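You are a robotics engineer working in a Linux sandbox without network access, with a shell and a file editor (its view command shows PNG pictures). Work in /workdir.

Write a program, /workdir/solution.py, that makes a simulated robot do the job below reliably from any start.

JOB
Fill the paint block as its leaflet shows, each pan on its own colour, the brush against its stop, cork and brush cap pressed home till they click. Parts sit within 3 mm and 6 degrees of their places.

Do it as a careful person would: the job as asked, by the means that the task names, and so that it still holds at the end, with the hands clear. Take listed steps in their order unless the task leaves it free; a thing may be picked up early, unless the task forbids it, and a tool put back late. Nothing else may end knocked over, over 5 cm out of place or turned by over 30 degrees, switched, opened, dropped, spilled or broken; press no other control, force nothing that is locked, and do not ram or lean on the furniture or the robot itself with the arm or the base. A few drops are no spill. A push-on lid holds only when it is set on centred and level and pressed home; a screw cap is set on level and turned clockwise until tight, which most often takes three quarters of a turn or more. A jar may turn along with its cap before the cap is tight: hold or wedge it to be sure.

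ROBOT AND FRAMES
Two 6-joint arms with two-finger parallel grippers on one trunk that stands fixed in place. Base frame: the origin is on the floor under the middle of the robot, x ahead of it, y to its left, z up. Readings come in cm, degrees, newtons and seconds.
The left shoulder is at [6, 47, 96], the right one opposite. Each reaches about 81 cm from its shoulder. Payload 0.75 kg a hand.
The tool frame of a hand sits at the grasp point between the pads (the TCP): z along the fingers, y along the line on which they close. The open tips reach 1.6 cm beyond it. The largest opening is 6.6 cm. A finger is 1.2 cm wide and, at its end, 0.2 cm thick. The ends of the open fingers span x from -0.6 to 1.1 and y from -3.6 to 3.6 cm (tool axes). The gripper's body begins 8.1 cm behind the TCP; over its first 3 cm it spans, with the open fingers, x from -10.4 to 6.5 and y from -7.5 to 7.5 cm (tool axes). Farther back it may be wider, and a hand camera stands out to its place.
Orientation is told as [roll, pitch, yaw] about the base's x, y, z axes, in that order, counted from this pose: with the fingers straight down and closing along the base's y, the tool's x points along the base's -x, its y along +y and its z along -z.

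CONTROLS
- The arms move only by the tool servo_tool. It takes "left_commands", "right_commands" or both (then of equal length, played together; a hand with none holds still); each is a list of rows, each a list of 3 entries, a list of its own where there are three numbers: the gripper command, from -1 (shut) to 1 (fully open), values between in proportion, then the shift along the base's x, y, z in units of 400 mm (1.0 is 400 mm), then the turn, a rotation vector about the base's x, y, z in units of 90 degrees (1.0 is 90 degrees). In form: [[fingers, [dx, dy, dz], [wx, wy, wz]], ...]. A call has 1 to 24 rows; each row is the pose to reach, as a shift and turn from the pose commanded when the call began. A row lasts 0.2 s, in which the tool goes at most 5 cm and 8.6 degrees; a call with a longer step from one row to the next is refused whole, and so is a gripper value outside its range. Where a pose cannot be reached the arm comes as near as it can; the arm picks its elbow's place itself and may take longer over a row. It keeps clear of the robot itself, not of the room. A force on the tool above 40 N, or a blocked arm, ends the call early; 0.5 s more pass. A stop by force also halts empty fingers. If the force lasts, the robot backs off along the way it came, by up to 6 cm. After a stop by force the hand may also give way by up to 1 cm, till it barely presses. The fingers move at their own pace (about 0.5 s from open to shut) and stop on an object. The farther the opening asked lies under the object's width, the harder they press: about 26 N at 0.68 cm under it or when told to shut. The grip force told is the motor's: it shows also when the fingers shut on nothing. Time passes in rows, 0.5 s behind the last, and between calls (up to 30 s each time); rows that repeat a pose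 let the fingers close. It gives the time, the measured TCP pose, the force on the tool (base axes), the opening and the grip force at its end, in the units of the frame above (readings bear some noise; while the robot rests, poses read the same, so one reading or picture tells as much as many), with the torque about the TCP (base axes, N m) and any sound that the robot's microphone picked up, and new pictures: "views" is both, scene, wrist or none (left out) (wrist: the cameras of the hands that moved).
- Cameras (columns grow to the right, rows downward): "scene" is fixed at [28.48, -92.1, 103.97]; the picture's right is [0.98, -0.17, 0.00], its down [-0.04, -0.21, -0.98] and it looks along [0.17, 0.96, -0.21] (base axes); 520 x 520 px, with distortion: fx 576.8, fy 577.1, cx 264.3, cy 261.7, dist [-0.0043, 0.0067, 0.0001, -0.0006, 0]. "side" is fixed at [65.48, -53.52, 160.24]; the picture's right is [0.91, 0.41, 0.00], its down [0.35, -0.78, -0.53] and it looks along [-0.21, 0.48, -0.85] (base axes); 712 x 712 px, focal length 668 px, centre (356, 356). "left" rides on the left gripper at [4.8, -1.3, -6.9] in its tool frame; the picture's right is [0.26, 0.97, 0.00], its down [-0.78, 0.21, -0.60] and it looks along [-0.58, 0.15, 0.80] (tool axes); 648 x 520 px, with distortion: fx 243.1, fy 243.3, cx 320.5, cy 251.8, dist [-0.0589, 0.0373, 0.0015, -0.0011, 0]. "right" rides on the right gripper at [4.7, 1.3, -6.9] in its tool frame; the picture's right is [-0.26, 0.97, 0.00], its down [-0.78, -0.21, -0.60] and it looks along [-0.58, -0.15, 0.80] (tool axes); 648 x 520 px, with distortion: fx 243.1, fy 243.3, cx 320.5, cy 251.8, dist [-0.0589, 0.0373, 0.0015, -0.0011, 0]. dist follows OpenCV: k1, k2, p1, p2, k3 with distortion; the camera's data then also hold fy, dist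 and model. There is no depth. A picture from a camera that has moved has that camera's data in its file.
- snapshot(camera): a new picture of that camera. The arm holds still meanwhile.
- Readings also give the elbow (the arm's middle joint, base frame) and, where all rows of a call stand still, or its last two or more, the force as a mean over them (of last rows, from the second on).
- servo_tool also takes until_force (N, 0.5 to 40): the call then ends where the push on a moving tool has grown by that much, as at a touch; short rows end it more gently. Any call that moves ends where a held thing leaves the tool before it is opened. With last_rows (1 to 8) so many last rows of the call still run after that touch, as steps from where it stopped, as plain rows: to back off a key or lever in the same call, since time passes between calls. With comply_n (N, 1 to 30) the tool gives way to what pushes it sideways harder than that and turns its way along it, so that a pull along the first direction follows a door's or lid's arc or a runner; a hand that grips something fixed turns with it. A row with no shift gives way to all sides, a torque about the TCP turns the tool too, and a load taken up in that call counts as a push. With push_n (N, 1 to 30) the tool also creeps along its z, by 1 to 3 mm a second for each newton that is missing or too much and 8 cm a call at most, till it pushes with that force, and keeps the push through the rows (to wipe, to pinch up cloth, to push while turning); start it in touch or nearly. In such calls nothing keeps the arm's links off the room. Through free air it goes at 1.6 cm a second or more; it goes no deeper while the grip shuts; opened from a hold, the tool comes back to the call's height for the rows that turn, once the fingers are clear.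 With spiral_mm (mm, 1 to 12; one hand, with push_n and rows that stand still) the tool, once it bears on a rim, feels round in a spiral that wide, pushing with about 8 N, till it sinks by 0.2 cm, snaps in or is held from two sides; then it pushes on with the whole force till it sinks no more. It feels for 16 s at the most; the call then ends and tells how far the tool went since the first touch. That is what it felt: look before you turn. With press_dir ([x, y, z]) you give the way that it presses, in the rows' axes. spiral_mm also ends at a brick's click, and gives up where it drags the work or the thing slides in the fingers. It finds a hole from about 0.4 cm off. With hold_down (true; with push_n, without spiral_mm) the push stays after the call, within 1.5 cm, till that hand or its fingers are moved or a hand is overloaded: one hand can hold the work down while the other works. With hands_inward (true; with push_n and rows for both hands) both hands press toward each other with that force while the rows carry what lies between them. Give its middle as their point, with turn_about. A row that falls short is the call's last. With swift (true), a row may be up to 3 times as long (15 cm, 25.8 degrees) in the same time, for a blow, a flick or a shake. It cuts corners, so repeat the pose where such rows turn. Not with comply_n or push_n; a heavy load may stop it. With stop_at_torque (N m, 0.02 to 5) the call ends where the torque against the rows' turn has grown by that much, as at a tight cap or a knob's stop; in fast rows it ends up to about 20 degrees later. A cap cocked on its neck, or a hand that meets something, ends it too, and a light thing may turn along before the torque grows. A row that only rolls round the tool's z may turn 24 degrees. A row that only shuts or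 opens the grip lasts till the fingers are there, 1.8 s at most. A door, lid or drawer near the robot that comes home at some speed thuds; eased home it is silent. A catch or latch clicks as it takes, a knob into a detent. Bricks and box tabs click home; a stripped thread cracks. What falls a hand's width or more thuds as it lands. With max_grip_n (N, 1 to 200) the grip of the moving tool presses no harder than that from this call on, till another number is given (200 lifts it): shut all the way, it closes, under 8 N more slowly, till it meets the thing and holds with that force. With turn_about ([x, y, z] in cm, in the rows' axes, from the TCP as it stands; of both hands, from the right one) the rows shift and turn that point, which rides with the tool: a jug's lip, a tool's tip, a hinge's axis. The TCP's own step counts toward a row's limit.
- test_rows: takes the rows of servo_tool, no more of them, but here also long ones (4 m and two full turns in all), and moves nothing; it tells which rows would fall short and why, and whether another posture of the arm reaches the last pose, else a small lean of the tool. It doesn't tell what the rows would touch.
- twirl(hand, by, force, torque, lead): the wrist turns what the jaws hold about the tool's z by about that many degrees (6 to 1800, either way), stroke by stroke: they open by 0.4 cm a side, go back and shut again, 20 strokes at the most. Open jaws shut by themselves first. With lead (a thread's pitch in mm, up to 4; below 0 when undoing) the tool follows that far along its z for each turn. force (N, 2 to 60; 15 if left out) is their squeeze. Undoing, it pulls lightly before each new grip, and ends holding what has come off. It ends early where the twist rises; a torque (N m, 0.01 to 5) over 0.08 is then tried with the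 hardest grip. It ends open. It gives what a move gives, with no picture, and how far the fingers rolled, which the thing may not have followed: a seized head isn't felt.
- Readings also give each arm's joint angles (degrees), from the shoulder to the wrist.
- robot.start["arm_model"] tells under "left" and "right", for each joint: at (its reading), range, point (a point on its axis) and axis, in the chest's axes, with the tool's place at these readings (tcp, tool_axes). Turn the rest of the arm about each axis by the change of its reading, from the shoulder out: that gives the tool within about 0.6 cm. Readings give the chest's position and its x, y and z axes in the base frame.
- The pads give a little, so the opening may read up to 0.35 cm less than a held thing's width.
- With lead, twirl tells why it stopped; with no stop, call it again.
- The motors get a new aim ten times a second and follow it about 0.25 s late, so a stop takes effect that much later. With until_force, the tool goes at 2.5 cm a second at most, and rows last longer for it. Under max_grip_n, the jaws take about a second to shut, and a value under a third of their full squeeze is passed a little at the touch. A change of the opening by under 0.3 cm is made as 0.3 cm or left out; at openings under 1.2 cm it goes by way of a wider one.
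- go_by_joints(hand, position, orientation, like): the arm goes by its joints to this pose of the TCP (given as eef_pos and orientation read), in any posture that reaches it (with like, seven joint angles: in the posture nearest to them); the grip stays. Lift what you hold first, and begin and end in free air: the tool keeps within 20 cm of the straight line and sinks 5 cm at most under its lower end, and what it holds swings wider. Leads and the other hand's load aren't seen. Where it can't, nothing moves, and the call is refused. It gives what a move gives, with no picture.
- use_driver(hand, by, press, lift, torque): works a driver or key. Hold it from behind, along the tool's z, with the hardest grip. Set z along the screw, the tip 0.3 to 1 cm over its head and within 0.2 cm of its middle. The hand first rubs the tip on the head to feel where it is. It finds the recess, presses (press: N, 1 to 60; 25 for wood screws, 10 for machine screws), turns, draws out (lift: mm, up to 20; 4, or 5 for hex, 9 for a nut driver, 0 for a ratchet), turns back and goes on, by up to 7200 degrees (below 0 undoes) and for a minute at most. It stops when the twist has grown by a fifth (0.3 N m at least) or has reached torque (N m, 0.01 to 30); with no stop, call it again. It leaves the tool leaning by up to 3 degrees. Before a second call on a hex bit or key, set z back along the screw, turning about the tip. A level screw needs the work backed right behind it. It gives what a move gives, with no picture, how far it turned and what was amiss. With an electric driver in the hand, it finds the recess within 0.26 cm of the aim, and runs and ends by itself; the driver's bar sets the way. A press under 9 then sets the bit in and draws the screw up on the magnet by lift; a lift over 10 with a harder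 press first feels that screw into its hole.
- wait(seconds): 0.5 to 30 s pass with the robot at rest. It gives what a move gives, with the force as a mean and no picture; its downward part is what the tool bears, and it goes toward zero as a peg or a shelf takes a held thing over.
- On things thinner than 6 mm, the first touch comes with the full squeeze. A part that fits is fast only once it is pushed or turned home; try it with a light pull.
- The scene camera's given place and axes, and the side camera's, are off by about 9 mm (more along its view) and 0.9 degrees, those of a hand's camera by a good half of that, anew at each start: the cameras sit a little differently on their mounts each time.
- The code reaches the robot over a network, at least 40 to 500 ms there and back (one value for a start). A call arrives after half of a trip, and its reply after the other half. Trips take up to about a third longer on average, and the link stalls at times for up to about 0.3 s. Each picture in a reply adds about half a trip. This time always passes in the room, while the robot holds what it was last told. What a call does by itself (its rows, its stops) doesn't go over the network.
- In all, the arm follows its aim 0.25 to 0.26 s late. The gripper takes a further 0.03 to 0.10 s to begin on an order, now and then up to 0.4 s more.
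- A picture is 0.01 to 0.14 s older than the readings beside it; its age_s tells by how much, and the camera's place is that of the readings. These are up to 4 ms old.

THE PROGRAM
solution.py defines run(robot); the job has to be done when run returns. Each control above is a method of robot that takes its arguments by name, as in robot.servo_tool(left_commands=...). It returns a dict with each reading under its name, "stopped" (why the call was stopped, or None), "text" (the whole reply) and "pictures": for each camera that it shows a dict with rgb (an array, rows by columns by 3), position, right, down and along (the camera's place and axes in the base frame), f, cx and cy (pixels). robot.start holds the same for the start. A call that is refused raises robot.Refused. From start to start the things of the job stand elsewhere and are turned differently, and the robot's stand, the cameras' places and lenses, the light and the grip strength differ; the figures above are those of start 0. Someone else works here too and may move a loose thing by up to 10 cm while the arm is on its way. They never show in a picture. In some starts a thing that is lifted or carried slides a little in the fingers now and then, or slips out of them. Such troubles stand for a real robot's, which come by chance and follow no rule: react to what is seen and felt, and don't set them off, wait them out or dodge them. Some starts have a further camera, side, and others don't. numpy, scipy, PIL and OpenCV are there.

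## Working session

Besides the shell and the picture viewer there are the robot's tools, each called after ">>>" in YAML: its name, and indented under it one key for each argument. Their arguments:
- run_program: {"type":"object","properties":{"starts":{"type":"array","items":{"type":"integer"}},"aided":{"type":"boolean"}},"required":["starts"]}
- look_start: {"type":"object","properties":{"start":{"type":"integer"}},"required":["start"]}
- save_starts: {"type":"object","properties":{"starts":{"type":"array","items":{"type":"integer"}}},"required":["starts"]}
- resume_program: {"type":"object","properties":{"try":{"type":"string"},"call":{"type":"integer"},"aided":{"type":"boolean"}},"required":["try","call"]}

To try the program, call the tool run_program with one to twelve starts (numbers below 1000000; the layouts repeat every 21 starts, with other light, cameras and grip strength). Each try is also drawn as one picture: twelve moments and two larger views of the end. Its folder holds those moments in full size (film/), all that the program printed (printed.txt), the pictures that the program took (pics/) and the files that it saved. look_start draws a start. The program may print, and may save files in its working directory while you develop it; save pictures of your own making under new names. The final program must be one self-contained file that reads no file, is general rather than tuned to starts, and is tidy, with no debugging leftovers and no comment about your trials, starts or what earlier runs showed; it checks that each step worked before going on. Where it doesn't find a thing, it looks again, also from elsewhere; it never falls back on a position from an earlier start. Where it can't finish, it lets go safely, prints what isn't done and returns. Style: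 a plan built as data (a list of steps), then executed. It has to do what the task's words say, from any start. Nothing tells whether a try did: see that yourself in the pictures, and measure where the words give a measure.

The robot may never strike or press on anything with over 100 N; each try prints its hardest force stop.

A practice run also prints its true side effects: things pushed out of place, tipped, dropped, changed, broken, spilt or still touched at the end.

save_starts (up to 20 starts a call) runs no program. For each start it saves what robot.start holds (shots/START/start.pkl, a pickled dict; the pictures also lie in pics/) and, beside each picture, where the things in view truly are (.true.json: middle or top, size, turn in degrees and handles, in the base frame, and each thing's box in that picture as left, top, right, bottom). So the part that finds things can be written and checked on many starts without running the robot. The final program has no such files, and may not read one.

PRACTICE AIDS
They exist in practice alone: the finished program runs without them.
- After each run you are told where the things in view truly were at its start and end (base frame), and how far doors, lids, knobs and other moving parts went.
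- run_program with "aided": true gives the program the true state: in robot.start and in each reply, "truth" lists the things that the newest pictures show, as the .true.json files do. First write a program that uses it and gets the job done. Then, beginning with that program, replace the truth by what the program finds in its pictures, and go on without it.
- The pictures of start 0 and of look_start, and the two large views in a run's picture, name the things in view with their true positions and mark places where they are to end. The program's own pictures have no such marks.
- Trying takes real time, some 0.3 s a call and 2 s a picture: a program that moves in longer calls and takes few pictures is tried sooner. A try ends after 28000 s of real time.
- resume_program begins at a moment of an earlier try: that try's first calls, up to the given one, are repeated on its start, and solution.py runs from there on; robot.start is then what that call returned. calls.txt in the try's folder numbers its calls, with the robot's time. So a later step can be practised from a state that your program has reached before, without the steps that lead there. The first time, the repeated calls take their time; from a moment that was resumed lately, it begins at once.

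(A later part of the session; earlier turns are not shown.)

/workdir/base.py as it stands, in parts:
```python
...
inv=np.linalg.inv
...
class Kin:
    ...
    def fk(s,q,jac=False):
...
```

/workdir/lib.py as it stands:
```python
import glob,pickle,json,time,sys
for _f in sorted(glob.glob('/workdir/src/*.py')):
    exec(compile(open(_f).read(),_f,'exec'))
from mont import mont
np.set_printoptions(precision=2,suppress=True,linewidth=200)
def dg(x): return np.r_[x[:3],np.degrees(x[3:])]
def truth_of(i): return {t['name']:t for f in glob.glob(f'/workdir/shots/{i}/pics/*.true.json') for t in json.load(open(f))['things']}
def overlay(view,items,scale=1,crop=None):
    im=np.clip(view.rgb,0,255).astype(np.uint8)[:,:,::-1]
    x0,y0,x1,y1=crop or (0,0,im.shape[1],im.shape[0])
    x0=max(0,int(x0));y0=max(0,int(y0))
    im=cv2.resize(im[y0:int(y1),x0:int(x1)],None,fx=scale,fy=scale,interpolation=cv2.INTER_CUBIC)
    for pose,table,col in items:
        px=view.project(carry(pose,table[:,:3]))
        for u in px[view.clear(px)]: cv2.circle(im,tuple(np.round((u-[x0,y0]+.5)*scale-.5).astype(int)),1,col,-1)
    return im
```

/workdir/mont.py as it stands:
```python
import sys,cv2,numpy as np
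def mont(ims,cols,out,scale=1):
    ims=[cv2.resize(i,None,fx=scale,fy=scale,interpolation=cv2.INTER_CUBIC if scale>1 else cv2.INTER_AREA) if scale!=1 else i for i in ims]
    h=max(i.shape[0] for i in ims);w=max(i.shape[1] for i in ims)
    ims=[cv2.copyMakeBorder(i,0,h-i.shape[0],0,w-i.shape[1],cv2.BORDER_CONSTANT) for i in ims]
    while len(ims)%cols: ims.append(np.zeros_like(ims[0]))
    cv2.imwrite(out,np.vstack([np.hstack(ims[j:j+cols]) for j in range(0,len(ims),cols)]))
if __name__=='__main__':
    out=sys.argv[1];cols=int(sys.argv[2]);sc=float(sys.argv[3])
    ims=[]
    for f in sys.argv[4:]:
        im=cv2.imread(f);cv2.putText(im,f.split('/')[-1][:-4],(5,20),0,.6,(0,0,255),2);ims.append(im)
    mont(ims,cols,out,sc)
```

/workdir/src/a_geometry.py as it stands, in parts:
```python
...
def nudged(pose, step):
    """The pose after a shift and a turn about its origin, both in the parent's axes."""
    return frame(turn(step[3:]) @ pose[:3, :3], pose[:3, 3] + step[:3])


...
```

View /workdir/my/a.png

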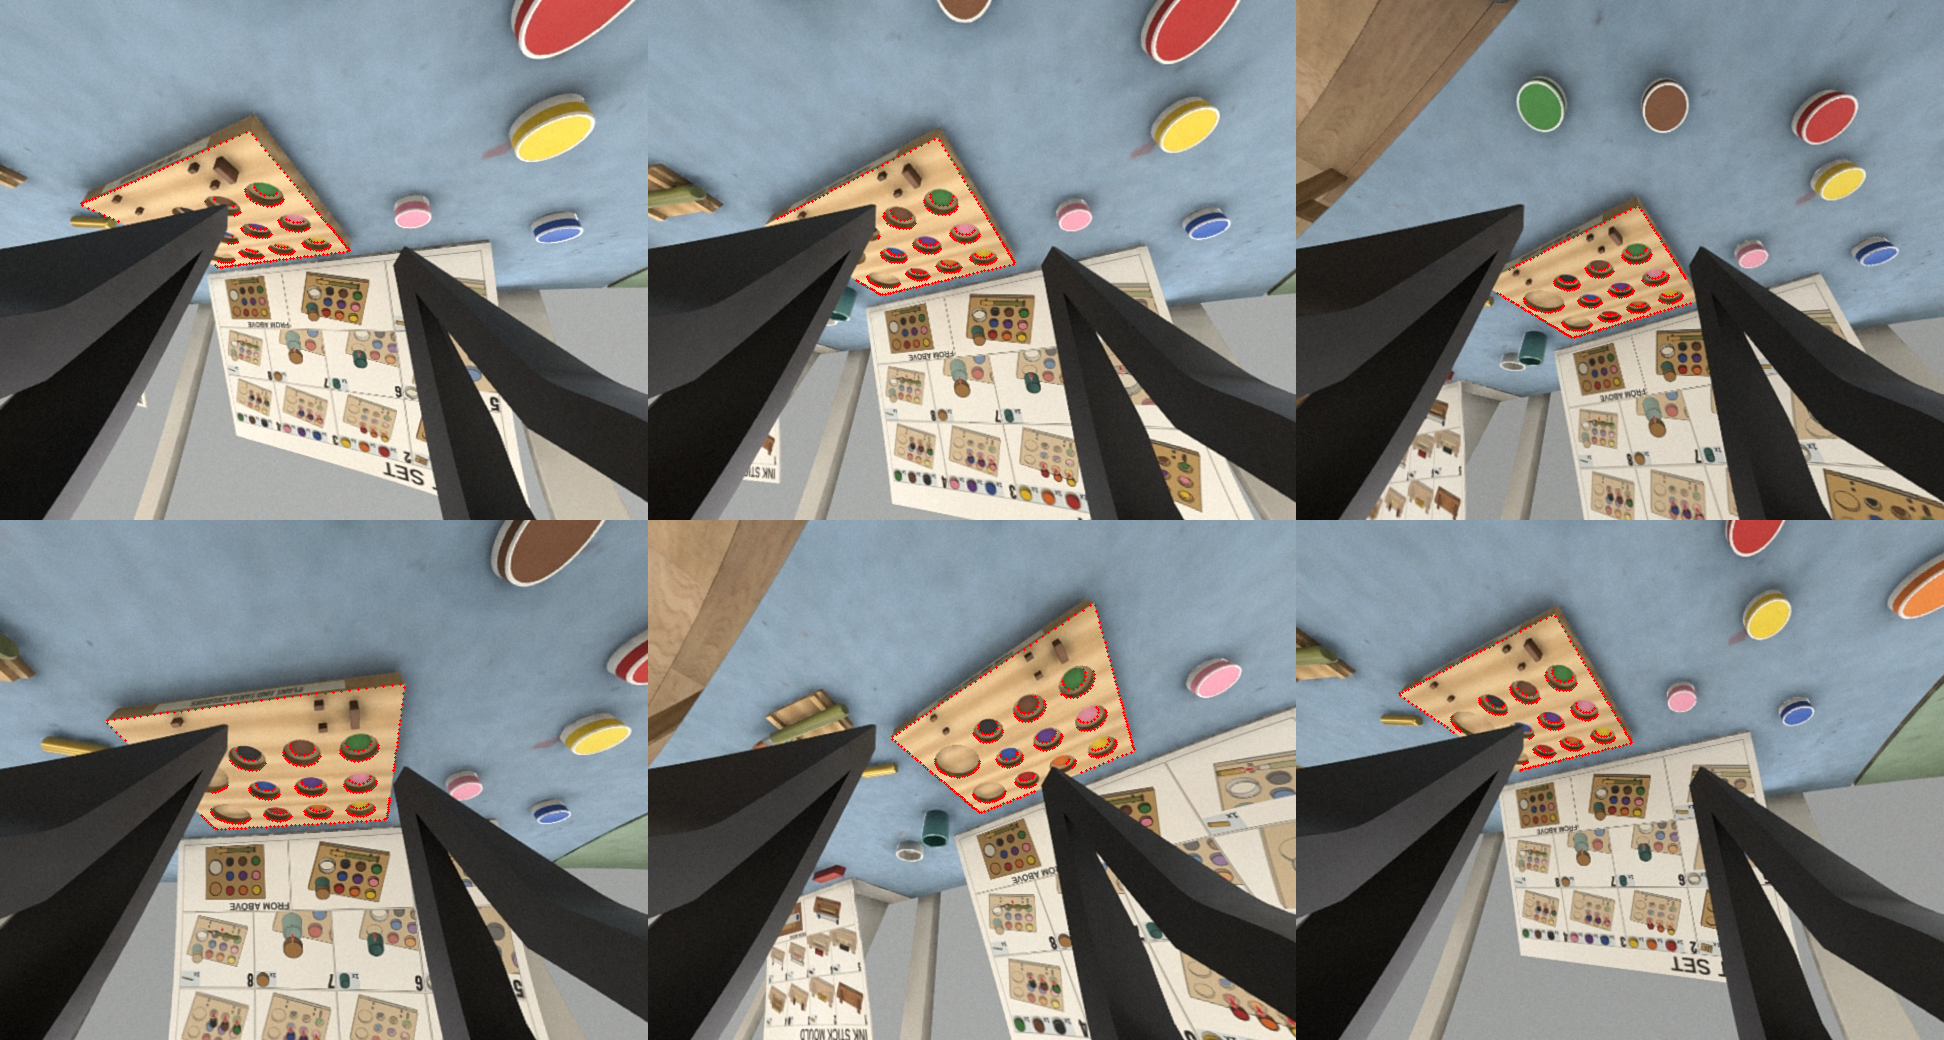

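```bash
cd /workdir; cat > e10.py <<'EOF'
from lib import *
from base import Kin,qread,toolT
out=pickle.load(open('my/cal.pkl','rb'))
for run,i,side in(('004_start1',1,'left'),('004_start2',2,'right')):
    st,LOG=pickle.load(open(f'runs/{run}/log.pkl','rb'))
    K=Kin(st,side);qp=None
    print(i,side)
    for (ii,s,tag,qc,q,tool,true,sh,cnt) in out:
        if ii!=i or s!=side or sh<.6:continue
        J=K.fk(q,True)[1]
        g=gap(tool,true)
        if tag=='pose':
            print('q',np.degrees(q).round().astype(int),'dq',None if qp is None else np.degrees(q-qp).round().astype(int),'tool err',dg(gap(np.eye(4),inv(tool)@true)),'w',g[:3])
        else:
            print(tag,'cmd',dg(gap(Tp[0],K.fk(qc))),'read',dg(gap(Tp[1],tool)),'true',dg(gap(Tp[2],true)))
        qp=q;Tp=(K.fk(qc),tool,true)
EOF
python3 e10.py
```

```text
1 left
q [35 29 98  2 24 -2] dq None tool err [ 0.05 -0.45  0.3  -0.86  0.12  4.97] w [-0.18 -0.43 -0.29]
q [38 32 82  1 49 -1] dq [  3   4 -16  -1  25   2] tool err [ 0.01 -0.2   0.24 -1.94  0.16  4.42] w [-0.08 -0.2  -0.24]
q [43 31 83  1 57 -1] dq [ 5 -1  1  0  9  0] tool err [-0.01 -0.05  0.25 -2.25  0.16  4.19] w [-0.   -0.07 -0.24]
q [47 46 62 -6 61 29] dq [  4  15 -21  -7   4  30] tool err [ 0.05 -0.15  0.2  -2.11 -0.88  4.03] w [-0.06 -0.14 -0.21]
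q [48 50 42  0 79  0] dq [  2   4 -20   6  17 -29] tool err [ 0.04 -0.06  0.32 -2.58  0.07  3.34] w [-0.04 -0.05 -0.32]
q [35 25 86  1 47 -1] dq [-13 -25  44   1 -31  -1] tool err [ 0.05 -0.19  0.26 -1.84  0.11  4.5 ] w [-0.07 -0.19 -0.26]
q [49 47 44  1 71 -1] dq [ 14  22 -42   0  24   0] tool err [ 0.11 -0.11  0.31 -2.31  0.05  3.66] w [-0.1  -0.06 -0.33]
q [ 41  31  80  12  55 -35] dq [ -8 -17  35  11 -16 -34] tool err [ 0.07 -0.11  0.42 -1.55  1.19  4.22] w [-0.09 -0.1  -0.41]
q [48 49 49  1 55 -1] dq [  7  19 -31 -11   0  33] tool err [ 0.13 -0.27  0.33 -1.87  0.1   4.17] w [-0.18 -0.2  -0.35]
q [45 50 42  1 67 -1] dq [-4  1 -7  0 12  1] tool err [ 0.1  -0.21  0.35 -2.3   0.03  3.8 ] w [-0.14 -0.17 -0.36]
q [39 36 86  1 34 -2] dq [ -6 -15  45   0 -34  -1] tool err [ 0.04 -0.39  0.32 -1.28  0.13  4.83] w [-0.18 -0.36 -0.31]
q [44 52 42  1 58 -1] dq [  5  16 -45   0  25   1] tool err [ 0.14 -0.33  0.34 -1.96  0.01  4.08] w [-0.21 -0.26 -0.36]
q [ 46  20  98 -21  41  42] dq [  2 -32  56 -22 -18  43] tool err [-0.03 -0.34  0.06 -1.33 -0.99  4.59] w [-0.05 -0.35 -0.04]
q [46 50 58  0 52  0] dq [  0  30 -39  21  11 -43] tool err [ 0.04 -0.25  0.32 -1.87  0.1   4.33] w [-0.13 -0.23 -0.31]
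q [43 56 42  1 58 -1] dq [ -4   7 -16   0   6   0] tool err [ 0.11 -0.29  0.33 -1.97  0.07  4.1 ] w [-0.18 -0.24 -0.35]
q [35 43 70 -8 55 31] dq [ -7 -13  28  -9  -3  32] tool err [ 0.04 -0.26  0.16 -1.94 -1.01  4.18] w [-0.03 -0.26 -0.17]
q [40 52 43  1 64 -1] dq [  5   9 -28   9   9 -32] tool err [ 0.09 -0.23  0.32 -2.12  0.08  3.91] w [-0.13 -0.2  -0.33]
q [34 29 85  1 40 -2] dq [ -6 -24  42   0 -24  -1] tool err [ 0.03 -0.33  0.26 -1.5   0.23  4.68] w [-0.12 -0.33 -0.24]
q [ 36  30  92  23  37 -46] dq [  1   1   7  22  -3 -45] tool err [ 0.11 -0.33  0.47 -0.76  1.1   4.69] w [-0.27 -0.24 -0.46]
q [44 31 88 -7 50 30] dq [  8   1  -4 -30  13  77] tool err [-0.02 -0.12  0.23 -1.84 -0.84  4.43] w [ 0.03 -0.14 -0.22]
q [45 54 44  0 57 -1] dq [  1  23 -44   7   7 -31] tool err [ 0.08 -0.28  0.32 -1.96  0.04  4.12] w [-0.16 -0.23 -0.32]
q [45 42 74  1 45 -1] dq [  1 -12  30   0 -12   0] tool err [ 0.04 -0.23  0.34 -1.73  0.09  4.56] w [-0.12 -0.21 -0.33]
q [ 45  40  66 -12  69  57] dq [ -1  -2  -9 -13  23  59] tool err [ 0.06 -0.17  0.09 -1.55 -1.96  3.75] w [-0.01 -0.17 -0.11]
q [ 42  42  65 -16  64  60] dq [-3  3 -1 -4 -5  3] tool err [ 0.06 -0.21  0.05 -1.34 -1.96  3.96] w [ 0.   -0.22 -0.07]
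q [37 32 87  0 55 -1] dq [ -4 -10  22  16  -9 -61] tool err [-0.03 -0.04  0.21 -2.12  0.25  4.27] w [ 0.02 -0.06 -0.2 ]
q [41 37 66  1 73 -1] dq [  3   5 -21   0  19   0] tool err [-0.03  0.02  0.25 -2.65  0.16  3.55] w [ 0.05 -0.02 -0.25]
q [43 48 58  0 60  0] dq [  3  11  -8   0 -14   0] tool err [ 0.04 -0.18  0.3  -2.25  0.12  4.09] w [-0.1  -0.15 -0.3 ]
j0 cmd [-0.44 -0.46  0.   -0.   -0.   -0.6 ] read [-0.11 -0.54  0.06 -0.61 -0.58 -0.79] true [-0.12 -0.54  0.05 -0.62 -0.56 -0.83]
j0 cmd [-0.44 -0.45  0.    0.    0.   -0.6 ] read [-0.56 -0.54 -0.02 -0.02  0.05 -0.58] true [-0.53 -0.53 -0.02 -0.06  0.07 -0.59]
j0 cmd [-0.45 -0.45  0.   -0.   -0.   -0.6 ] read [-0.37 -0.35 -0.05  0.05  0.01 -0.53] true [-0.36 -0.33 -0.03  0.06  0.02 -0.54]
j0 cmd [0.22 0.22 0.   0.   0.   0.3 ] read [-0.01  0.03 -0.02  0.05  0.01 -0.1 ] true [ 0.    0.03 -0.03  0.04  0.02 -0.09]
j0 cmd [ 0.22  0.22  0.    0.   -0.    0.3 ] read [0.24 0.25 0.01 0.02 0.04 0.31] true [ 0.23  0.24 -0.02  0.03  0.03  0.35]
j0 cmd [ 0.22  0.23  0.   -0.    0.    0.3 ] read [ 0.15  0.17 -0.02  0.03  0.01  0.22] true [ 0.14  0.15 -0.02  0.04  0.    0.19]
j0 cmd [ 0.22  0.23  0.   -0.   -0.    0.3 ] read [ 0.31  0.37 -0.06  0.03  0.06  0.46] true [ 0.33  0.38 -0.04  0.03  0.06  0.47]
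j0 cmd [0.22 0.23 0.   0.   0.   0.3 ] read [ 0.25  0.32 -0.05  0.09  0.07  0.33] true [ 0.24  0.31 -0.06  0.11  0.04  0.34]
j0 cmd [ 0.22  0.23  0.    0.   -0.    0.3 ] read [ 0.09  0.3  -0.31  0.09  0.08  0.17] true [ 0.1   0.3  -0.32  0.08  0.06  0.13]
j0 cmd [ 0.22  0.23  0.    0.   -0.    0.3 ] read [ 0.23  0.27 -0.04  0.01  0.04  0.34] true [ 0.22  0.27 -0.03  0.04  0.11  0.37]
j0 cmd [ 0.22  0.23  0.   -0.    0.    0.3 ] read [ 0.24  0.26 -0.02  0.01  0.03  0.36] true [0.23 0.25 0.   0.02 0.02 0.34]
j0 cmd [-0.22 -0.23  0.    0.   -0.   -0.3 ] read [-0.09 -0.05  0.03 -0.02  0.08  0.16] true [-0.06 -0.05  0.01 -0.02  0.06  0.17]
j0 cmd [-0.22 -0.23  0.   -0.    0.   -0.3 ] read [-0.06 -0.31  0.25 -0.14 -0.14 -0.42] true [-0.09 -0.3   0.25 -0.14 -0.14 -0.42]
j3 cmd [-0.51 -0.55  0.02 -1.75  1.65  0.68] read [-0.57 -0.63 -0.26 -1.36  1.34  0.51] true [-0.58 -0.63 -0.3  -1.39  1.34  0.48]
j3 cmd [-0.5  -0.55  0.05 -1.75  1.65  0.68] read [-0.61 -0.58  0.16 -1.68  1.97  0.58] true [-0.62 -0.57  0.13 -1.64  2.05  0.61]
j3 cmd [-0.5  -0.56  0.08 -1.75  1.65  0.68] read [-0.45 -0.52 -0.01 -1.73  1.49  0.85] true [-0.47 -0.51 -0.05 -1.67  1.52  0.85]
j3 cmd [ 0.25  0.28 -0.04  0.87 -0.83 -0.34] read [ 0.15  0.2  -0.02  0.56 -0.47 -0.13] true [ 0.15  0.19 -0.03  0.53 -0.5  -0.13]
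j3 cmd [ 0.25  0.28 -0.04  0.87 -0.83 -0.34] read [ 0.27  0.3  -0.07  0.92 -0.83 -0.4 ] true [ 0.26  0.28 -0.01  0.92 -0.87 -0.41]
j3 cmd [ 0.25  0.28 -0.03  0.87 -0.83 -0.34] read [ 0.26  0.27  0.    0.87 -0.87 -0.51] true [ 0.26  0.28 -0.01  0.85 -0.87 -0.5 ]
j3 cmd [ 0.25  0.28 -0.02  0.87 -0.83 -0.34] read [ 0.27  0.31 -0.04  0.97 -0.91 -0.13] true [ 0.31  0.31  0.    0.95 -0.94 -0.11]
j3 cmd [ 0.25  0.27 -0.01  0.87 -0.83 -0.34] read [ 0.26  0.15  0.13  0.63 -0.78 -0.61] true [ 0.26  0.15  0.14  0.6  -0.78 -0.59]
j3 cmd [ 0.26  0.27 -0.    0.87 -0.83 -0.34] read [ 0.3   0.24 -0.01  0.79 -0.95 -0.41] true [ 0.3   0.24 -0.01  0.8  -0.96 -0.46]
j3 cmd [ 0.26  0.27  0.    0.87 -0.83 -0.34] read [ 0.24  0.4  -0.02  1.2  -0.75 -0.2 ] true [ 0.27  0.39  0.01  1.17 -0.79 -0.16]
j3 cmd [ 0.26  0.27  0.01  0.87 -0.83 -0.34] read [ 0.18  0.2  -0.01  0.65 -0.63 -0.63] true [ 0.19  0.17  0.02  0.67 -0.66 -0.61]
j3 cmd [-0.26 -0.27 -0.01 -0.87  0.83  0.34] read [-0.15 -0.17 -0.02 -0.54  0.53  0.45] true [-0.16 -0.14 -0.03 -0.55  0.57  0.45]
j3 cmd [-0.26 -0.27 -0.   -0.87  0.83  0.34] read [-0.21 -0.2  -0.   -0.71  0.69  0.36] true [-0.22 -0.21 -0.03 -0.71  0.65  0.34]
j5 cmd [ 0.    0.    0.   -0.47  0.44  2.42] read [-0.05 -0.12 -0.13 -0.9   0.48  2.39] true [-0.06 -0.11 -0.13 -0.93  0.47  2.35]
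j5 cmd [ 0.    0.   -0.   -0.47  0.44  2.42] read [-0.05  0.04  0.   -0.36  0.57  2.62] true [-0.04  0.03 -0.   -0.42  0.48  2.61]
j5 cmd [ 0.    0.   -0.   -0.47  0.44  2.42] read [ 0.04  0.01  0.15 -0.29  0.42  2.39] true [ 0.04  0.02  0.16 -0.3   0.37  2.44]
j5 cmd [-0.   -0.    0.    0.23 -0.22 -1.21] read [ 0.03 -0.01 -0.    0.19 -0.18 -0.77] true [ 0.02  0.01  0.02  0.18 -0.15 -0.77]
j5 cmd [-0.   -0.    0.    0.23 -0.22 -1.21] read [ 0.    0.04  0.01  0.25 -0.26 -1.4 ] true [ 0.01  0.    0.    0.28 -0.23 -1.39]
j5 cmd [-0.   -0.    0.    0.23 -0.22 -1.21] read [ 0.   -0.03  0.01  0.21 -0.24 -1.5 ] true [-0.01 -0.02 -0.01  0.25 -0.23 -1.51]
j5 cmd [-0.   -0.    0.    0.23 -0.22 -1.21] read [-0.   -0.03 -0.02  0.1  -0.11 -0.75] true [-0.   -0.   -0.01  0.07 -0.09 -0.74]
j5 cmd [-0.   -0.   -0.    0.23 -0.22 -1.21] read [-0.01  0.02 -0.    0.29 -0.27 -1.47] true [ 0.   -0.01  0.01  0.34 -0.21 -1.47]
j5 cmd [-0.   -0.   -0.    0.23 -0.22 -1.21] read [-0.03 -0.02 -0.02  0.19 -0.23 -1.47] true [-0.01 -0.01 -0.01  0.21 -0.2  -1.47]
j5 cmd [-0.   -0.   -0.    0.23 -0.22 -1.21] read [ 0.02 -0.02  0.02  0.15 -0.16 -0.84] true [ 0.01 -0.    0.    0.17 -0.16 -0.87]
j5 cmd [-0.   -0.   -0.    0.23 -0.22 -1.21] read [-0.01  0.02  0.05  0.25 -0.27 -1.44] true [ 0.01 -0.    0.01  0.3  -0.21 -1.46]
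j5 cmd [ 0.    0.    0.   -0.23  0.22  1.21] read [ 0.03 -0.03 -0.02 -0.17  0.17  0.97] true [ 0.01 -0.    0.01 -0.22  0.17  1.  ]
j5 cmd [ 0.    0.    0.   -0.23  0.22  1.21] read [-0.01  0.02 -0.01 -0.24  0.22  1.28] true [ 0.   -0.    0.   -0.28  0.18  1.27]
2 right
q [49 56 42  1 53 -1] dq None tool err [-0.04  0.12 -0.09 -0.35 -0.99 -3.23] w [-0.1   0.07  0.1 ]
q [ 41  47  56  17  56 -36] dq [ -8  -9  14  15   3 -35] tool err [-0.04 -0.05 -0.05  0.17 -0.91 -3.3 ] w [ 0.05 -0.    0.06]
q [45 53 43  2 64 -1] dq [  4   6 -13 -15   7  35] tool err [-0.07  0.06 -0.06 -0.37 -0.91 -3.28] w [-0.01  0.07  0.08]
q [53 53 44  1 71 -1] dq [8 0 1 0 7 0] tool err [ 0.    0.08 -0.05 -0.32 -0.85 -3.36] w [-0.07  0.03  0.05]
q [47 32 75  1 51 -1] dq [ -6 -21  31   0 -20   0] tool err [-0.08 -0.01 -0.06 -0.43 -0.8  -3.28] w [0.04 0.03 0.09]
q [ 39  44  51  12  67 -32] dq [ -8  13 -24  11  16 -30] tool err [-0.04 -0.05 -0.04  0.03 -0.94 -3.33] w [0.05 0.   0.05]
q [51 54 43  2 56 -1] dq [ 12   9  -8 -11 -11  30] tool err [-0.02  0.09 -0.1  -0.38 -0.92 -3.24] w [-0.08  0.03  0.1 ]
q [52 45 53 -7 78 54] dq [ 1 -9 10 -9 22 55] tool err [ 0.06  0.09  0.08 -1.02 -0.42 -3.46] w [-0.04  0.09 -0.09]
q [50 49 43  2 61 -1] dq [ -2   4 -10   9 -16 -55] tool err [-0.06  0.11 -0.1  -0.39 -0.82 -3.22] w [-0.08  0.07  0.12]
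q [ 39  33  89  19  41 -42] dq [-11 -16  46  17 -21 -41] tool err [-0.04 -0.19 -0.14  0.13 -0.6  -3.29] w [ 0.17 -0.08  0.14]
q [ 55  39  76 -17  43  39] dq [ 16   6 -13 -36   2  81] tool err [ 0.01  0.14 -0.09 -0.9  -0.58 -3.21] w [-0.11  0.1   0.07]
q [40 50 44  1 66 -1] dq [-15  11 -31  19  23 -39] tool err [-0.04  0.08 -0.02 -0.35 -1.02 -3.32] w [-0.03  0.08  0.03]
q [49 49 42  1 79 -1] dq [ 9  0 -2  0 12  0] tool err [-0.06  0.07 -0.04 -0.37 -0.77 -3.38] w [-0.02  0.08  0.05]
q [38 48 57  1 56 -1] dq [-11  -2  15   0 -22  -1] tool err [-0.12  0.05 -0.02 -0.31 -0.89 -3.3 ] w [0.05 0.11 0.05]
q [49 52 41  1 76 -1] dq [ 11   4 -16   0  20   0] tool err [-0.02  0.07 -0.07 -0.37 -0.79 -3.36] w [-0.05  0.05  0.07]
q [ 47  36  81 -24  53  69] dq [ -2 -16  40 -26 -23  70] tool err [ 0.03  0.16  0.07 -1.16 -0.15 -3.26] w [ 0.02  0.16 -0.08]
q [43 36 83  1 53 -1] dq [ -3   0   2  26   0 -70] tool err [-0.09 -0.03 -0.03 -0.34 -0.68 -3.32] w [0.08 0.04 0.05]
q [44 43 56 -9 74 55] dq [  1   8 -27 -10  21  56] tool err [ 0.07  0.2   0.03 -0.89 -0.4  -3.29] w [-0.03  0.21 -0.05]
q [ 49  41  68   9  60 -32] dq [  5  -2  12  19 -13 -86] tool err [-0.04 -0.02 -0.04  0.16 -0.83 -3.31] w [0.02 0.03 0.05]
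q [53 50 44  1 73 -1] dq [  4   9 -23  -8  13  31] tool err [-0.04  0.1  -0.07 -0.34 -0.77 -3.34] w [-0.06  0.07  0.08]
q [42 43 56  1 59 -1] dq [-11  -7  12   0 -14   0] tool err [-0.05  0.05 -0.02 -0.4  -0.92 -3.27] w [0.   0.06 0.04]
q [44 43 64  0 71 25] dq [ 3  0  7 -1 12 26] tool err [-0.07  0.09  0.02 -0.67 -0.62 -3.39] w [ 0.04  0.1  -0.02]
q [41 50 43  1 65 -1] dq [ -3   7 -21   1  -6 -26] tool err [-0.05  0.06 -0.01 -0.36 -0.98 -3.32] w [-0.01  0.07  0.02]
q [51 57 42  2 50 -1] dq [  9   7   0   0 -15   0] tool err [-0.04  0.08 -0.1  -0.36 -0.92 -3.17] w [-0.07  0.04  0.11]
q [50 51 43  1 59 -1] dq [-1 -7  1  0  9  0] tool err [-0.05  0.09 -0.1  -0.38 -0.91 -3.23] w [-0.07  0.05  0.11]
q [50 51 42  1 61 -1] dq [ 0  1 -1  0  2  0] tool err [-0.05  0.09 -0.1  -0.41 -0.86 -3.22] w [-0.07  0.06  0.12]
q [47 51 54  1 61 -1] dq [-3  0 12  0  0  0] tool err [-0.08  0.08 -0.04 -0.28 -0.8  -3.32] w [-0.01  0.11  0.06]
```

```bash
cd /workdir; cat > e11.py <<'EOF'
from lib import *
from base import Kin,qread,toolT
from scipy.optimize import least_squares
out=pickle.load(open('my/cal.pkl','rb'))
for run,i in(('004_start1',1),('004_start2',2)):
  st,LOG=pickle.load(open(f'runs/{run}/log.pkl','rb'))
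  for side in('left','right'):
    K=Kin(st,side)
    D=[(q,true) for (ii,s,tag,qc,q,tool,true,sh,cnt) in out if ii==i and s==side and sh>.85 and tag=='pose']
    for mode in (0,1,2):
        def f(x):
            o=[]
            for q,true in D:
                dq=x[:6].copy()
                if mode==2: dq+=x[18:24]*(q-D[0][0])
                T=nudged(np.eye(4),x[12:18]*(mode>0))@K.fk(q+dq)@nudged(np.eye(4),x[6:12])
                o.append(dg(gap(T,true))/[.03,.03,.03,.1,.1,.1])
            return np.r_[np.concatenate(o),x[:6]/.04,x[6:9]/1,x[9:12]/.03,x[12:15]/.3,x[15:18]/.01,x[18:24]/.01]
        r=least_squares(f,np.zeros(24));res=r.fun[:6*len(D)].reshape(-1,6)*[.03,.03,.03,.1,.1,.1]
        print(i,side,mode,'dq',np.degrees(r.x[:6]),'E',dg(r.x[6:12]),'W',dg(r.x[12:18]),'res',res.std(0),r.x[18:]*100 if mode==2 else '')
np.set_printoptions(precision=3)
st,LOG=pickle.load(open('runs/004_start1/log.pkl','rb'));K=Kin(st,'left')
for (ii,s,tag,qc,q,tool,true,sh,cnt) in out:
    if ii==1 and s=='left' and tag in('j0','j5'): print(tag,np.degrees(q)/(360/4096),np.degrees(qc-q))
EOF
python3 e11.py
```

```text
1 left 0 dq [ 0.93  0.43 -0.38 -2.43  0.16 -1.25] E [ 0.04  0.06  0.07 -0.34 -0.13  0.7 ] W [0. 0. 0. 0. 0. 0.] res [0.02 0.02 0.02 0.05 0.05 0.03] 
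1 left 1 dq [ 0.71  0.37 -0.28 -2.36  0.21 -1.25] E [ 0.06  0.06  0.05 -0.31 -0.16  0.7 ] W [ 0.07  0.04 -0.1   0.03 -0.12 -0.23] res [0.02 0.02 0.02 0.05 0.05 0.03] 
1 left 2 dq [ 0.78  0.32 -0.34 -2.35  0.31 -1.23] E [ 0.05  0.06  0.05 -0.31 -0.17  0.69] W [ 0.07  0.13 -0.19  0.06 -0.11 -0.21] res [0.02 0.02 0.02 0.05 0.05 0.03] [-0.27  0.25  0.17 -0.38  0.06 -0.15]
1 right 0 dq [ 2.34  0.36 -0.05 -6.1  -1.27  0.  ] E [ 0.01  0.14  0.03  0.58 -0.05  0.  ] W [0. 0. 0. 0. 0. 0.] res [0.08 0.06 0.02 0.07 0.12 0.05] 
1 right 1 dq [ 2.    0.16 -0.1  -6.13 -1.18 -0.37] E [ 0.04 -0.01  0.    0.08 -0.09 -0.21] W [-0.2   0.3  -0.37 -0.27 -0.08 -0.38] res [0.02 0.02 0.02 0.05 0.07 0.03] 
1 right 2 dq [ 2.08  0.22 -0.13 -6.14 -1.27 -0.37] E [ 0.03 -0.02 -0.01  0.06 -0.09 -0.21] W [-0.23  0.22 -0.32 -0.32 -0.04 -0.47] res [0.02 0.01 0.02 0.05 0.07 0.03] [-0.19 -0.17 -0.05 -0.04  0.07 -0.02]
2 left 0 dq [-2.5  -0.61  0.54  6.66  0.68 -0.18] E [ 0.32  0.06 -0.06 -0.22 -0.44  0.1 ] W [0. 0. 0. 0. 0. 0.] res [0.04 0.05 0.05 0.11 0.1  0.04] 
2 left 1 dq [-2.86  0.2  -0.11  6.69  0.67 -0.25] E [ 0.18  0.03 -0.14 -0.21 -0.12  0.14] W [ 0.1  -0.27  0.02 -0.27 -0.41 -0.24] res [0.01 0.02 0.02 0.05 0.07 0.05] 
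2 left 2 dq [-2.72  0.06 -0.14  6.71  0.74 -0.23] E [ 0.19  0.04 -0.14 -0.23 -0.08  0.13] W [ 0.08 -0.17 -0.06 -0.2  -0.33 -0.12] res [0.01 0.02 0.02 0.04 0.07 0.04] [-0.24 -0.17 -0.22  0.04 -0.27 -0.13]
2 right 0 dq [-0.03 -0.15  0.24  0.22 -0.76 -2.19] E [ 0.13  0.03 -0.01 -0.22 -0.18 -1.23] W [0. 0. 0. 0. 0. 0.] res [0.06 0.03 0.04 0.09 0.07 0.04] 
2 right 1 dq [ 0.19  0.18 -0.12  0.2  -0.81 -1.98] E [ 0.07  0.02 -0.03 -0.04  0.01 -1.11] W [ 0.07 -0.17  0.07  0.15 -0.03  0.15] res [0.02 0.02 0.03 0.06 0.07 0.04] 
2 right 2 dq [ 0.22  0.25 -0.14  0.2  -0.89 -1.99] E [ 0.06  0.02 -0.04 -0.05  0.   -1.12] W [ 0.06 -0.23  0.13  0.12 -0.01  0.11] res [0.02 0.02 0.03 0.06 0.07 0.04] [-0.14 -0.15 -0.04  0.02  0.08  0.03]
j0 [496.67  547.876 663.4     7.552 668.277  -9.033] [ 0.339  0.333 -1.07  -0.654  0.58   0.726]
j0 [505.043 547.423 664.758   7.668 667.578  -7.185] [ 0.203  0.373 -1.189 -0.664  0.642  0.563]
j0 [510.636 547.996 664.8     7.387 667.467  -7.574] [ 0.312  0.323 -1.193 -0.64   0.652  0.598]
j0 [510.482 547.916 665.416   7.46  667.408  -8.943] [ 0.025  0.33  -1.247 -0.646  0.657  0.718]
j0 [506.672 547.941 665.167   7.711 668.056  -9.281] [ 0.06   0.327 -1.225 -0.668  0.6    0.748]
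j0 [504.222 548.034 665.451   7.507 668.02   -9.138] [-0.024  0.319 -1.25  -0.65   0.603  0.735]
j0 [498.913 548.217 666.284   7.838 667.743  -9.307] [ 0.142  0.303 -1.323 -0.679  0.627  0.75 ]
j0 [494.506 548.599 666.515   7.827 668.455 -10.024] [ 0.23   0.27  -1.343 -0.678  0.565  0.813]
j0 [491.336 548.393 673.794   8.127 662.795 -11.503] [ 0.208  0.288 -1.983 -0.705  1.062  0.943]
j0 [487.408 548.517 674.498   8.36  662.407 -11.657] [ 0.253  0.277 -2.045 -0.725  1.096  0.956]
j0 [483.578 549.029 673.994   8.429 662.753 -11.389] [ 0.29   0.232 -2.001 -0.731  1.066  0.933]
j0 [484.587 548.202 674.732   8.455 663.331  -8.435] [ 0.501  0.304 -2.066 -0.734  1.015  0.673]
j0 [487.354 548.992 667.876   9.117 667.165 -10.663] [ 0.558  0.235 -1.463 -0.792  0.678  0.869]
j5 [490.002 551.976 668.77    7.231 662.98   17.505] [ 0.325 -0.027 -1.542 -0.626  1.046  0.893]
j5 [490.096 551.493 669.3     7.003 664.593  48.5  ] [ 0.317  0.015 -1.588 -0.606  0.904  0.669]
j5 [490.183 551.507 665.589   5.489 669.288  77.208] [ 0.309  0.014 -1.262 -0.473  0.492  0.646]
j5 [490.305 552.266 664.163   4.549 669.989  68.56 ] [ 0.299 -0.053 -1.137 -0.39   0.43   0.156]
j5 [489.998 551.394 665.579   4.602 669.315  51.812] [ 0.326  0.024 -1.261 -0.395  0.489  0.378]
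j5 [489.965 551.629 664.908   5.436 669.533  33.931] [ 0.329  0.003 -1.202 -0.468  0.47   0.7  ]
j5 [490.082 552.288 664.002   6.003 669.709  25.111] [ 0.318 -0.055 -1.122 -0.518  0.455  0.225]
j5 [490.126 551.889 664.762   5.631 669.488   7.959] [ 0.315 -0.02  -1.189 -0.485  0.474  0.482]
j5 [490.217 551.72  665.591   6.621 668.571  -9.558] [ 0.307 -0.005 -1.262 -0.572  0.555  0.772]
j5 [490.27  552.488 663.772   6.486 669.582 -19.288] [ 0.302 -0.072 -1.102 -0.561  0.466  0.377]
j5 [490.152 551.442 664.686   6.5   669.524 -36.356] [ 0.312  0.02  -1.183 -0.562  0.471  0.627]
j5 [490.192 552.667 662.901   6.414 670.08  -24.874] [ 0.309 -0.088 -1.026 -0.554  0.422  0.868]
j5 [490.126 552.059 664.23    6.482 669.235  -9.936] [ 0.315 -0.035 -1.142 -0.56   0.496  0.805]
```

```bash
cd /workdir && ls && cat base.py && cat solution.py | tail -60
```

```text
base.py
dev.py
e1.py
e10.py
e11.py
e2.py
e3.py
e4.py
e5.py
e6.py
e7.py
e8.py
e9.py
lib.py
mont.py
my
pics
runs
shots
solution.py
src
start0
import numpy as np, cv2, pickle
from scipy.spatial.transform import Rotation as Rot
np.set_printoptions(precision=2,suppress=True,linewidth=200)
R0=np.diag([-1.,1,-1])
def rot_of(o): return Rot.from_euler('xyz',o,degrees=True).as_matrix()@R0
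def T_of(R,p):
    T=np.eye(4);T[:3,:3]=R;T[:3,3]=p;return T
inv=np.linalg.inv
def ap(T,P): return np.asarray(P)@T[:3,:3].T+T[:3,3]
def toolT(r,side): return T_of(rot_of(r[side+'_orientation']),r[side+'_eef_pos'])
def rz(d): return Rot.from_euler('z',d,degrees=True).as_matrix()
def ry(d): return Rot.from_euler('y',d,degrees=True).as_matrix()
ACT=[0,1,3,4,5,6]
class Kin:
    def __init__(s,start,side):
        m=start['arm_model'][side];C=np.array(start['chest axes']).T;c=np.array(start['chest position'])
        s.q0=np.radians(np.array(m['at'])[ACT]);s.P=np.array(m['point'])[ACT]@C.T+c;s.A=np.array(m['axis'])[ACT]@C.T
        s.A/=np.linalg.norm(s.A,axis=1)[:,None]
        U,_,V=np.linalg.svd(C@np.array(m['tool_axes']).T);s.T0=T_of(U@V,C@m['tcp']+c)
    def fk(s,q,jac=False):
        T=np.eye(4);ax=[];pt=[]
        for a,p,d in zip(s.A,s.P,q-s.q0):
            ax.append(T[:3,:3]@a);pt.append(ap(T,p))
            R=cv2.Rodrigues(a*d)[0];T=T@T_of(R,p-R@p)
        T=T@s.T0
        if jac:
            ax=np.array(ax);return T,np.vstack([np.cross(ax,T[:3,3]-np.array(pt)).T,ax.T])
        return T
    def ik(s,T,q):
        q=q.copy()
        for _ in range(40):
            F,J=s.fk(q,True);e=np.r_[T[:3,3]-F[:3,3],Rot.from_matrix(T[:3,:3]@F[:3,:3].T).as_rotvec()]
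            d=np.linalg.solve(J,e);q+=d*min(1,.2/abs(d).max())
            if abs(d).max()<1e-7:break
        return q
def qread(r,side): return np.radians(np.array(r[side+'_joint angles'])[ACT])
LOG=[]
class Arm:
    def __init__(s,robot,side):
        s.r=robot;s.side=side;s.last=robot.start;s.g=1.0;s.K=Kin(robot.start,side);s.T=s.K.T0.copy();s.qc=s.K.q0.copy()
        s.sh=np.array([6,47 if side=='left' else -47,96.])
    def pose(s,p,tilt,dyaw=0):
        az=np.degrees(np.arctan2(p[1]-s.sh[1],p[0]-s.sh[0]))+dyaw
        return T_of(rz(az)@ry(-tilt)@R0,p)
    def need(s,p,D=59.3):
        for t in range(60):
            if np.linalg.norm(ap(s.pose(p,t),[0,0,-20])-s.sh)<D:return t
        return 99
    def goq(s,q,g=None,tag='',step=3,hold=2,**kw):
        if g is not None:s.g=g
        T=s.K.fk(q)
        n=int(max(1,np.ceil(np.linalg.norm(T[:3,3]-s.T[:3,3])/step),np.ceil(np.degrees(abs(q-s.qc).max())/5)))
        if n>20:
            s.goq((q+s.qc)/2,hold=0);return s.goq(q,None,tag,step,hold,**kw)
        rows=[]
        for k in range(1,n+1):
            U=s.K.fk(s.qc+(q-s.qc)*k/n)
            rows.append([s.g,list((U[:3,3]-s.T[:3,3])/40),list(Rot.from_matrix(U[:3,:3]@s.T[:3,:3].T).as_rotvec(degrees=True)/90)])
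        rows+=[rows[-1]]*hold
        s.last=r=s.r.servo_tool(**{s.side+'_commands':rows},**kw)
        s.T=T;s.qc=q.copy()
        LOG.append((s.side,tag,q.copy(),r))
        extra=[l for l in r['text'].split('\n') if ':' not in l or not l.startswith(('t:','left_','right_','chest','right joints','left joints'))]
        if extra or r['stopped']:print(tag,extra,r['stopped'])
        return r
    def go(s,T,g=None,**kw): return s.goq(s.K.ik(T,s.qc),g,**kw)
            if abs(d).max()<1e-7:break
        return q
def qread(r,side): return np.radians(np.array(r[side+'_joint angles'])[ACT])
LOG=[]
class Arm:
    def __init__(s,robot,side):
        s.r=robot;s.side=side;s.last=robot.start;s.g=1.0;s.K=Kin(robot.start,side);s.T=s.K.T0.copy();s.qc=s.K.q0.copy()
        s.sh=np.array([6,47 if side=='left' else -47,96.])
    def pose(s,p,tilt,dyaw=0):
        az=np.degrees(np.arctan2(p[1]-s.sh[1],p[0]-s.sh[0]))+dyaw
        return T_of(rz(az)@ry(-tilt)@R0,p)
    def need(s,p,D=59.3):
        for t in range(60):
            if np.linalg.norm(ap(s.pose(p,t),[0,0,-20])-s.sh)<D:return t
        return 99
    def goq(s,q,g=None,tag='',step=3,hold=2,**kw):
        if g is not None:s.g=g
        T=s.K.fk(q)
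        n=int(max(1,np.ceil(np.linalg.norm(T[:3,3]-s.T[:3,3])/step),np.ceil(np.degrees(abs(q-s.qc).max())/5)))
        if n>20:
            s.goq((q+s.qc)/2,hold=0);return s.goq(q,None,tag,step,hold,**kw)
        rows=[]
        for k in range(1,n+1):
            U=s.K.fk(s.qc+(q-s.qc)*k/n)
            rows.append([s.g,list((U[:3,3]-s.T[:3,3])/40),list(Rot.from_matrix(U[:3,:3]@s.T[:3,:3].T).as_rotvec(degrees=True)/90)])
        rows+=[rows[-1]]*hold
        s.last=r=s.r.servo_tool(**{s.side+'_commands':rows},**kw)
        s.T=T;s.qc=q.copy()
        LOG.append((s.side,tag,q.copy(),r))
        extra=[l for l in r['text'].split('\n') if ':' not in l or not l.startswith(('t:','left_','right_','chest','right joints','left joints'))]
        if extra or r['stopped']:print(tag,extra,r['stopped'])
        return r
    def go(s,T,g=None,**kw): return s.goq(s.K.ik(T,s.qc),g,**kw)
def run(robot):
    T={t['name']:t for t in robot.start['truth']}
    b=np.array(T['paint block']['centre'])
    rng=np.random.default_rng(1)
    for side,sg in(('left',1),('right',-1)):
        A=Arm(robot,side)
        A.go(A.pose([35,sg*25,95],10))
        for k in range(26):
            while True:
                p=np.array([b[0]+rng.uniform(-14,0),b[1]+sg*rng.uniform(-4,16),rng.uniform(83,93)])
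                t=A.need(p)
                if t<30:break
            t=max(t+2,rng.uniform(0,32))
            dy=rng.choice([0,0,0,-25,25,50*sg]) if t>A.need(p)+8 or A.need(p,56)==0 else 0
            U=A.pose(p,t,dy)
            if np.linalg.norm(ap(U,[0,0,-20])-A.sh)>59.8:continue
            A.go(U,tag='pose',views='wrist')
        p=np.array([b[0]-7,b[1]+sg*5,84]);t=max(15,A.need(p)+2)
        A.go(A.pose(p,t),tag='pose',views='wrist')
        q0=A.qc.copy()
        for j in range(6):
            amp=[.6,1.2,1.5,2.5,2.5,2.5][j]
            for k,a in enumerate([1,2,3,2.5,2,1.5,1,.5,0,-.5,-1,-.5,0]):
                q=q0.copy();q[j]+=np.radians(a*amp)
                A.goq(q,tag=f'j{j}',**({'views':'wrist'} if j in(0,3,5) and side=='left' else {}))
        A.go(A.pose([30,sg*35,95],10))
    pickle.dump((robot.start,LOG),open('log.pkl','wb'))
```

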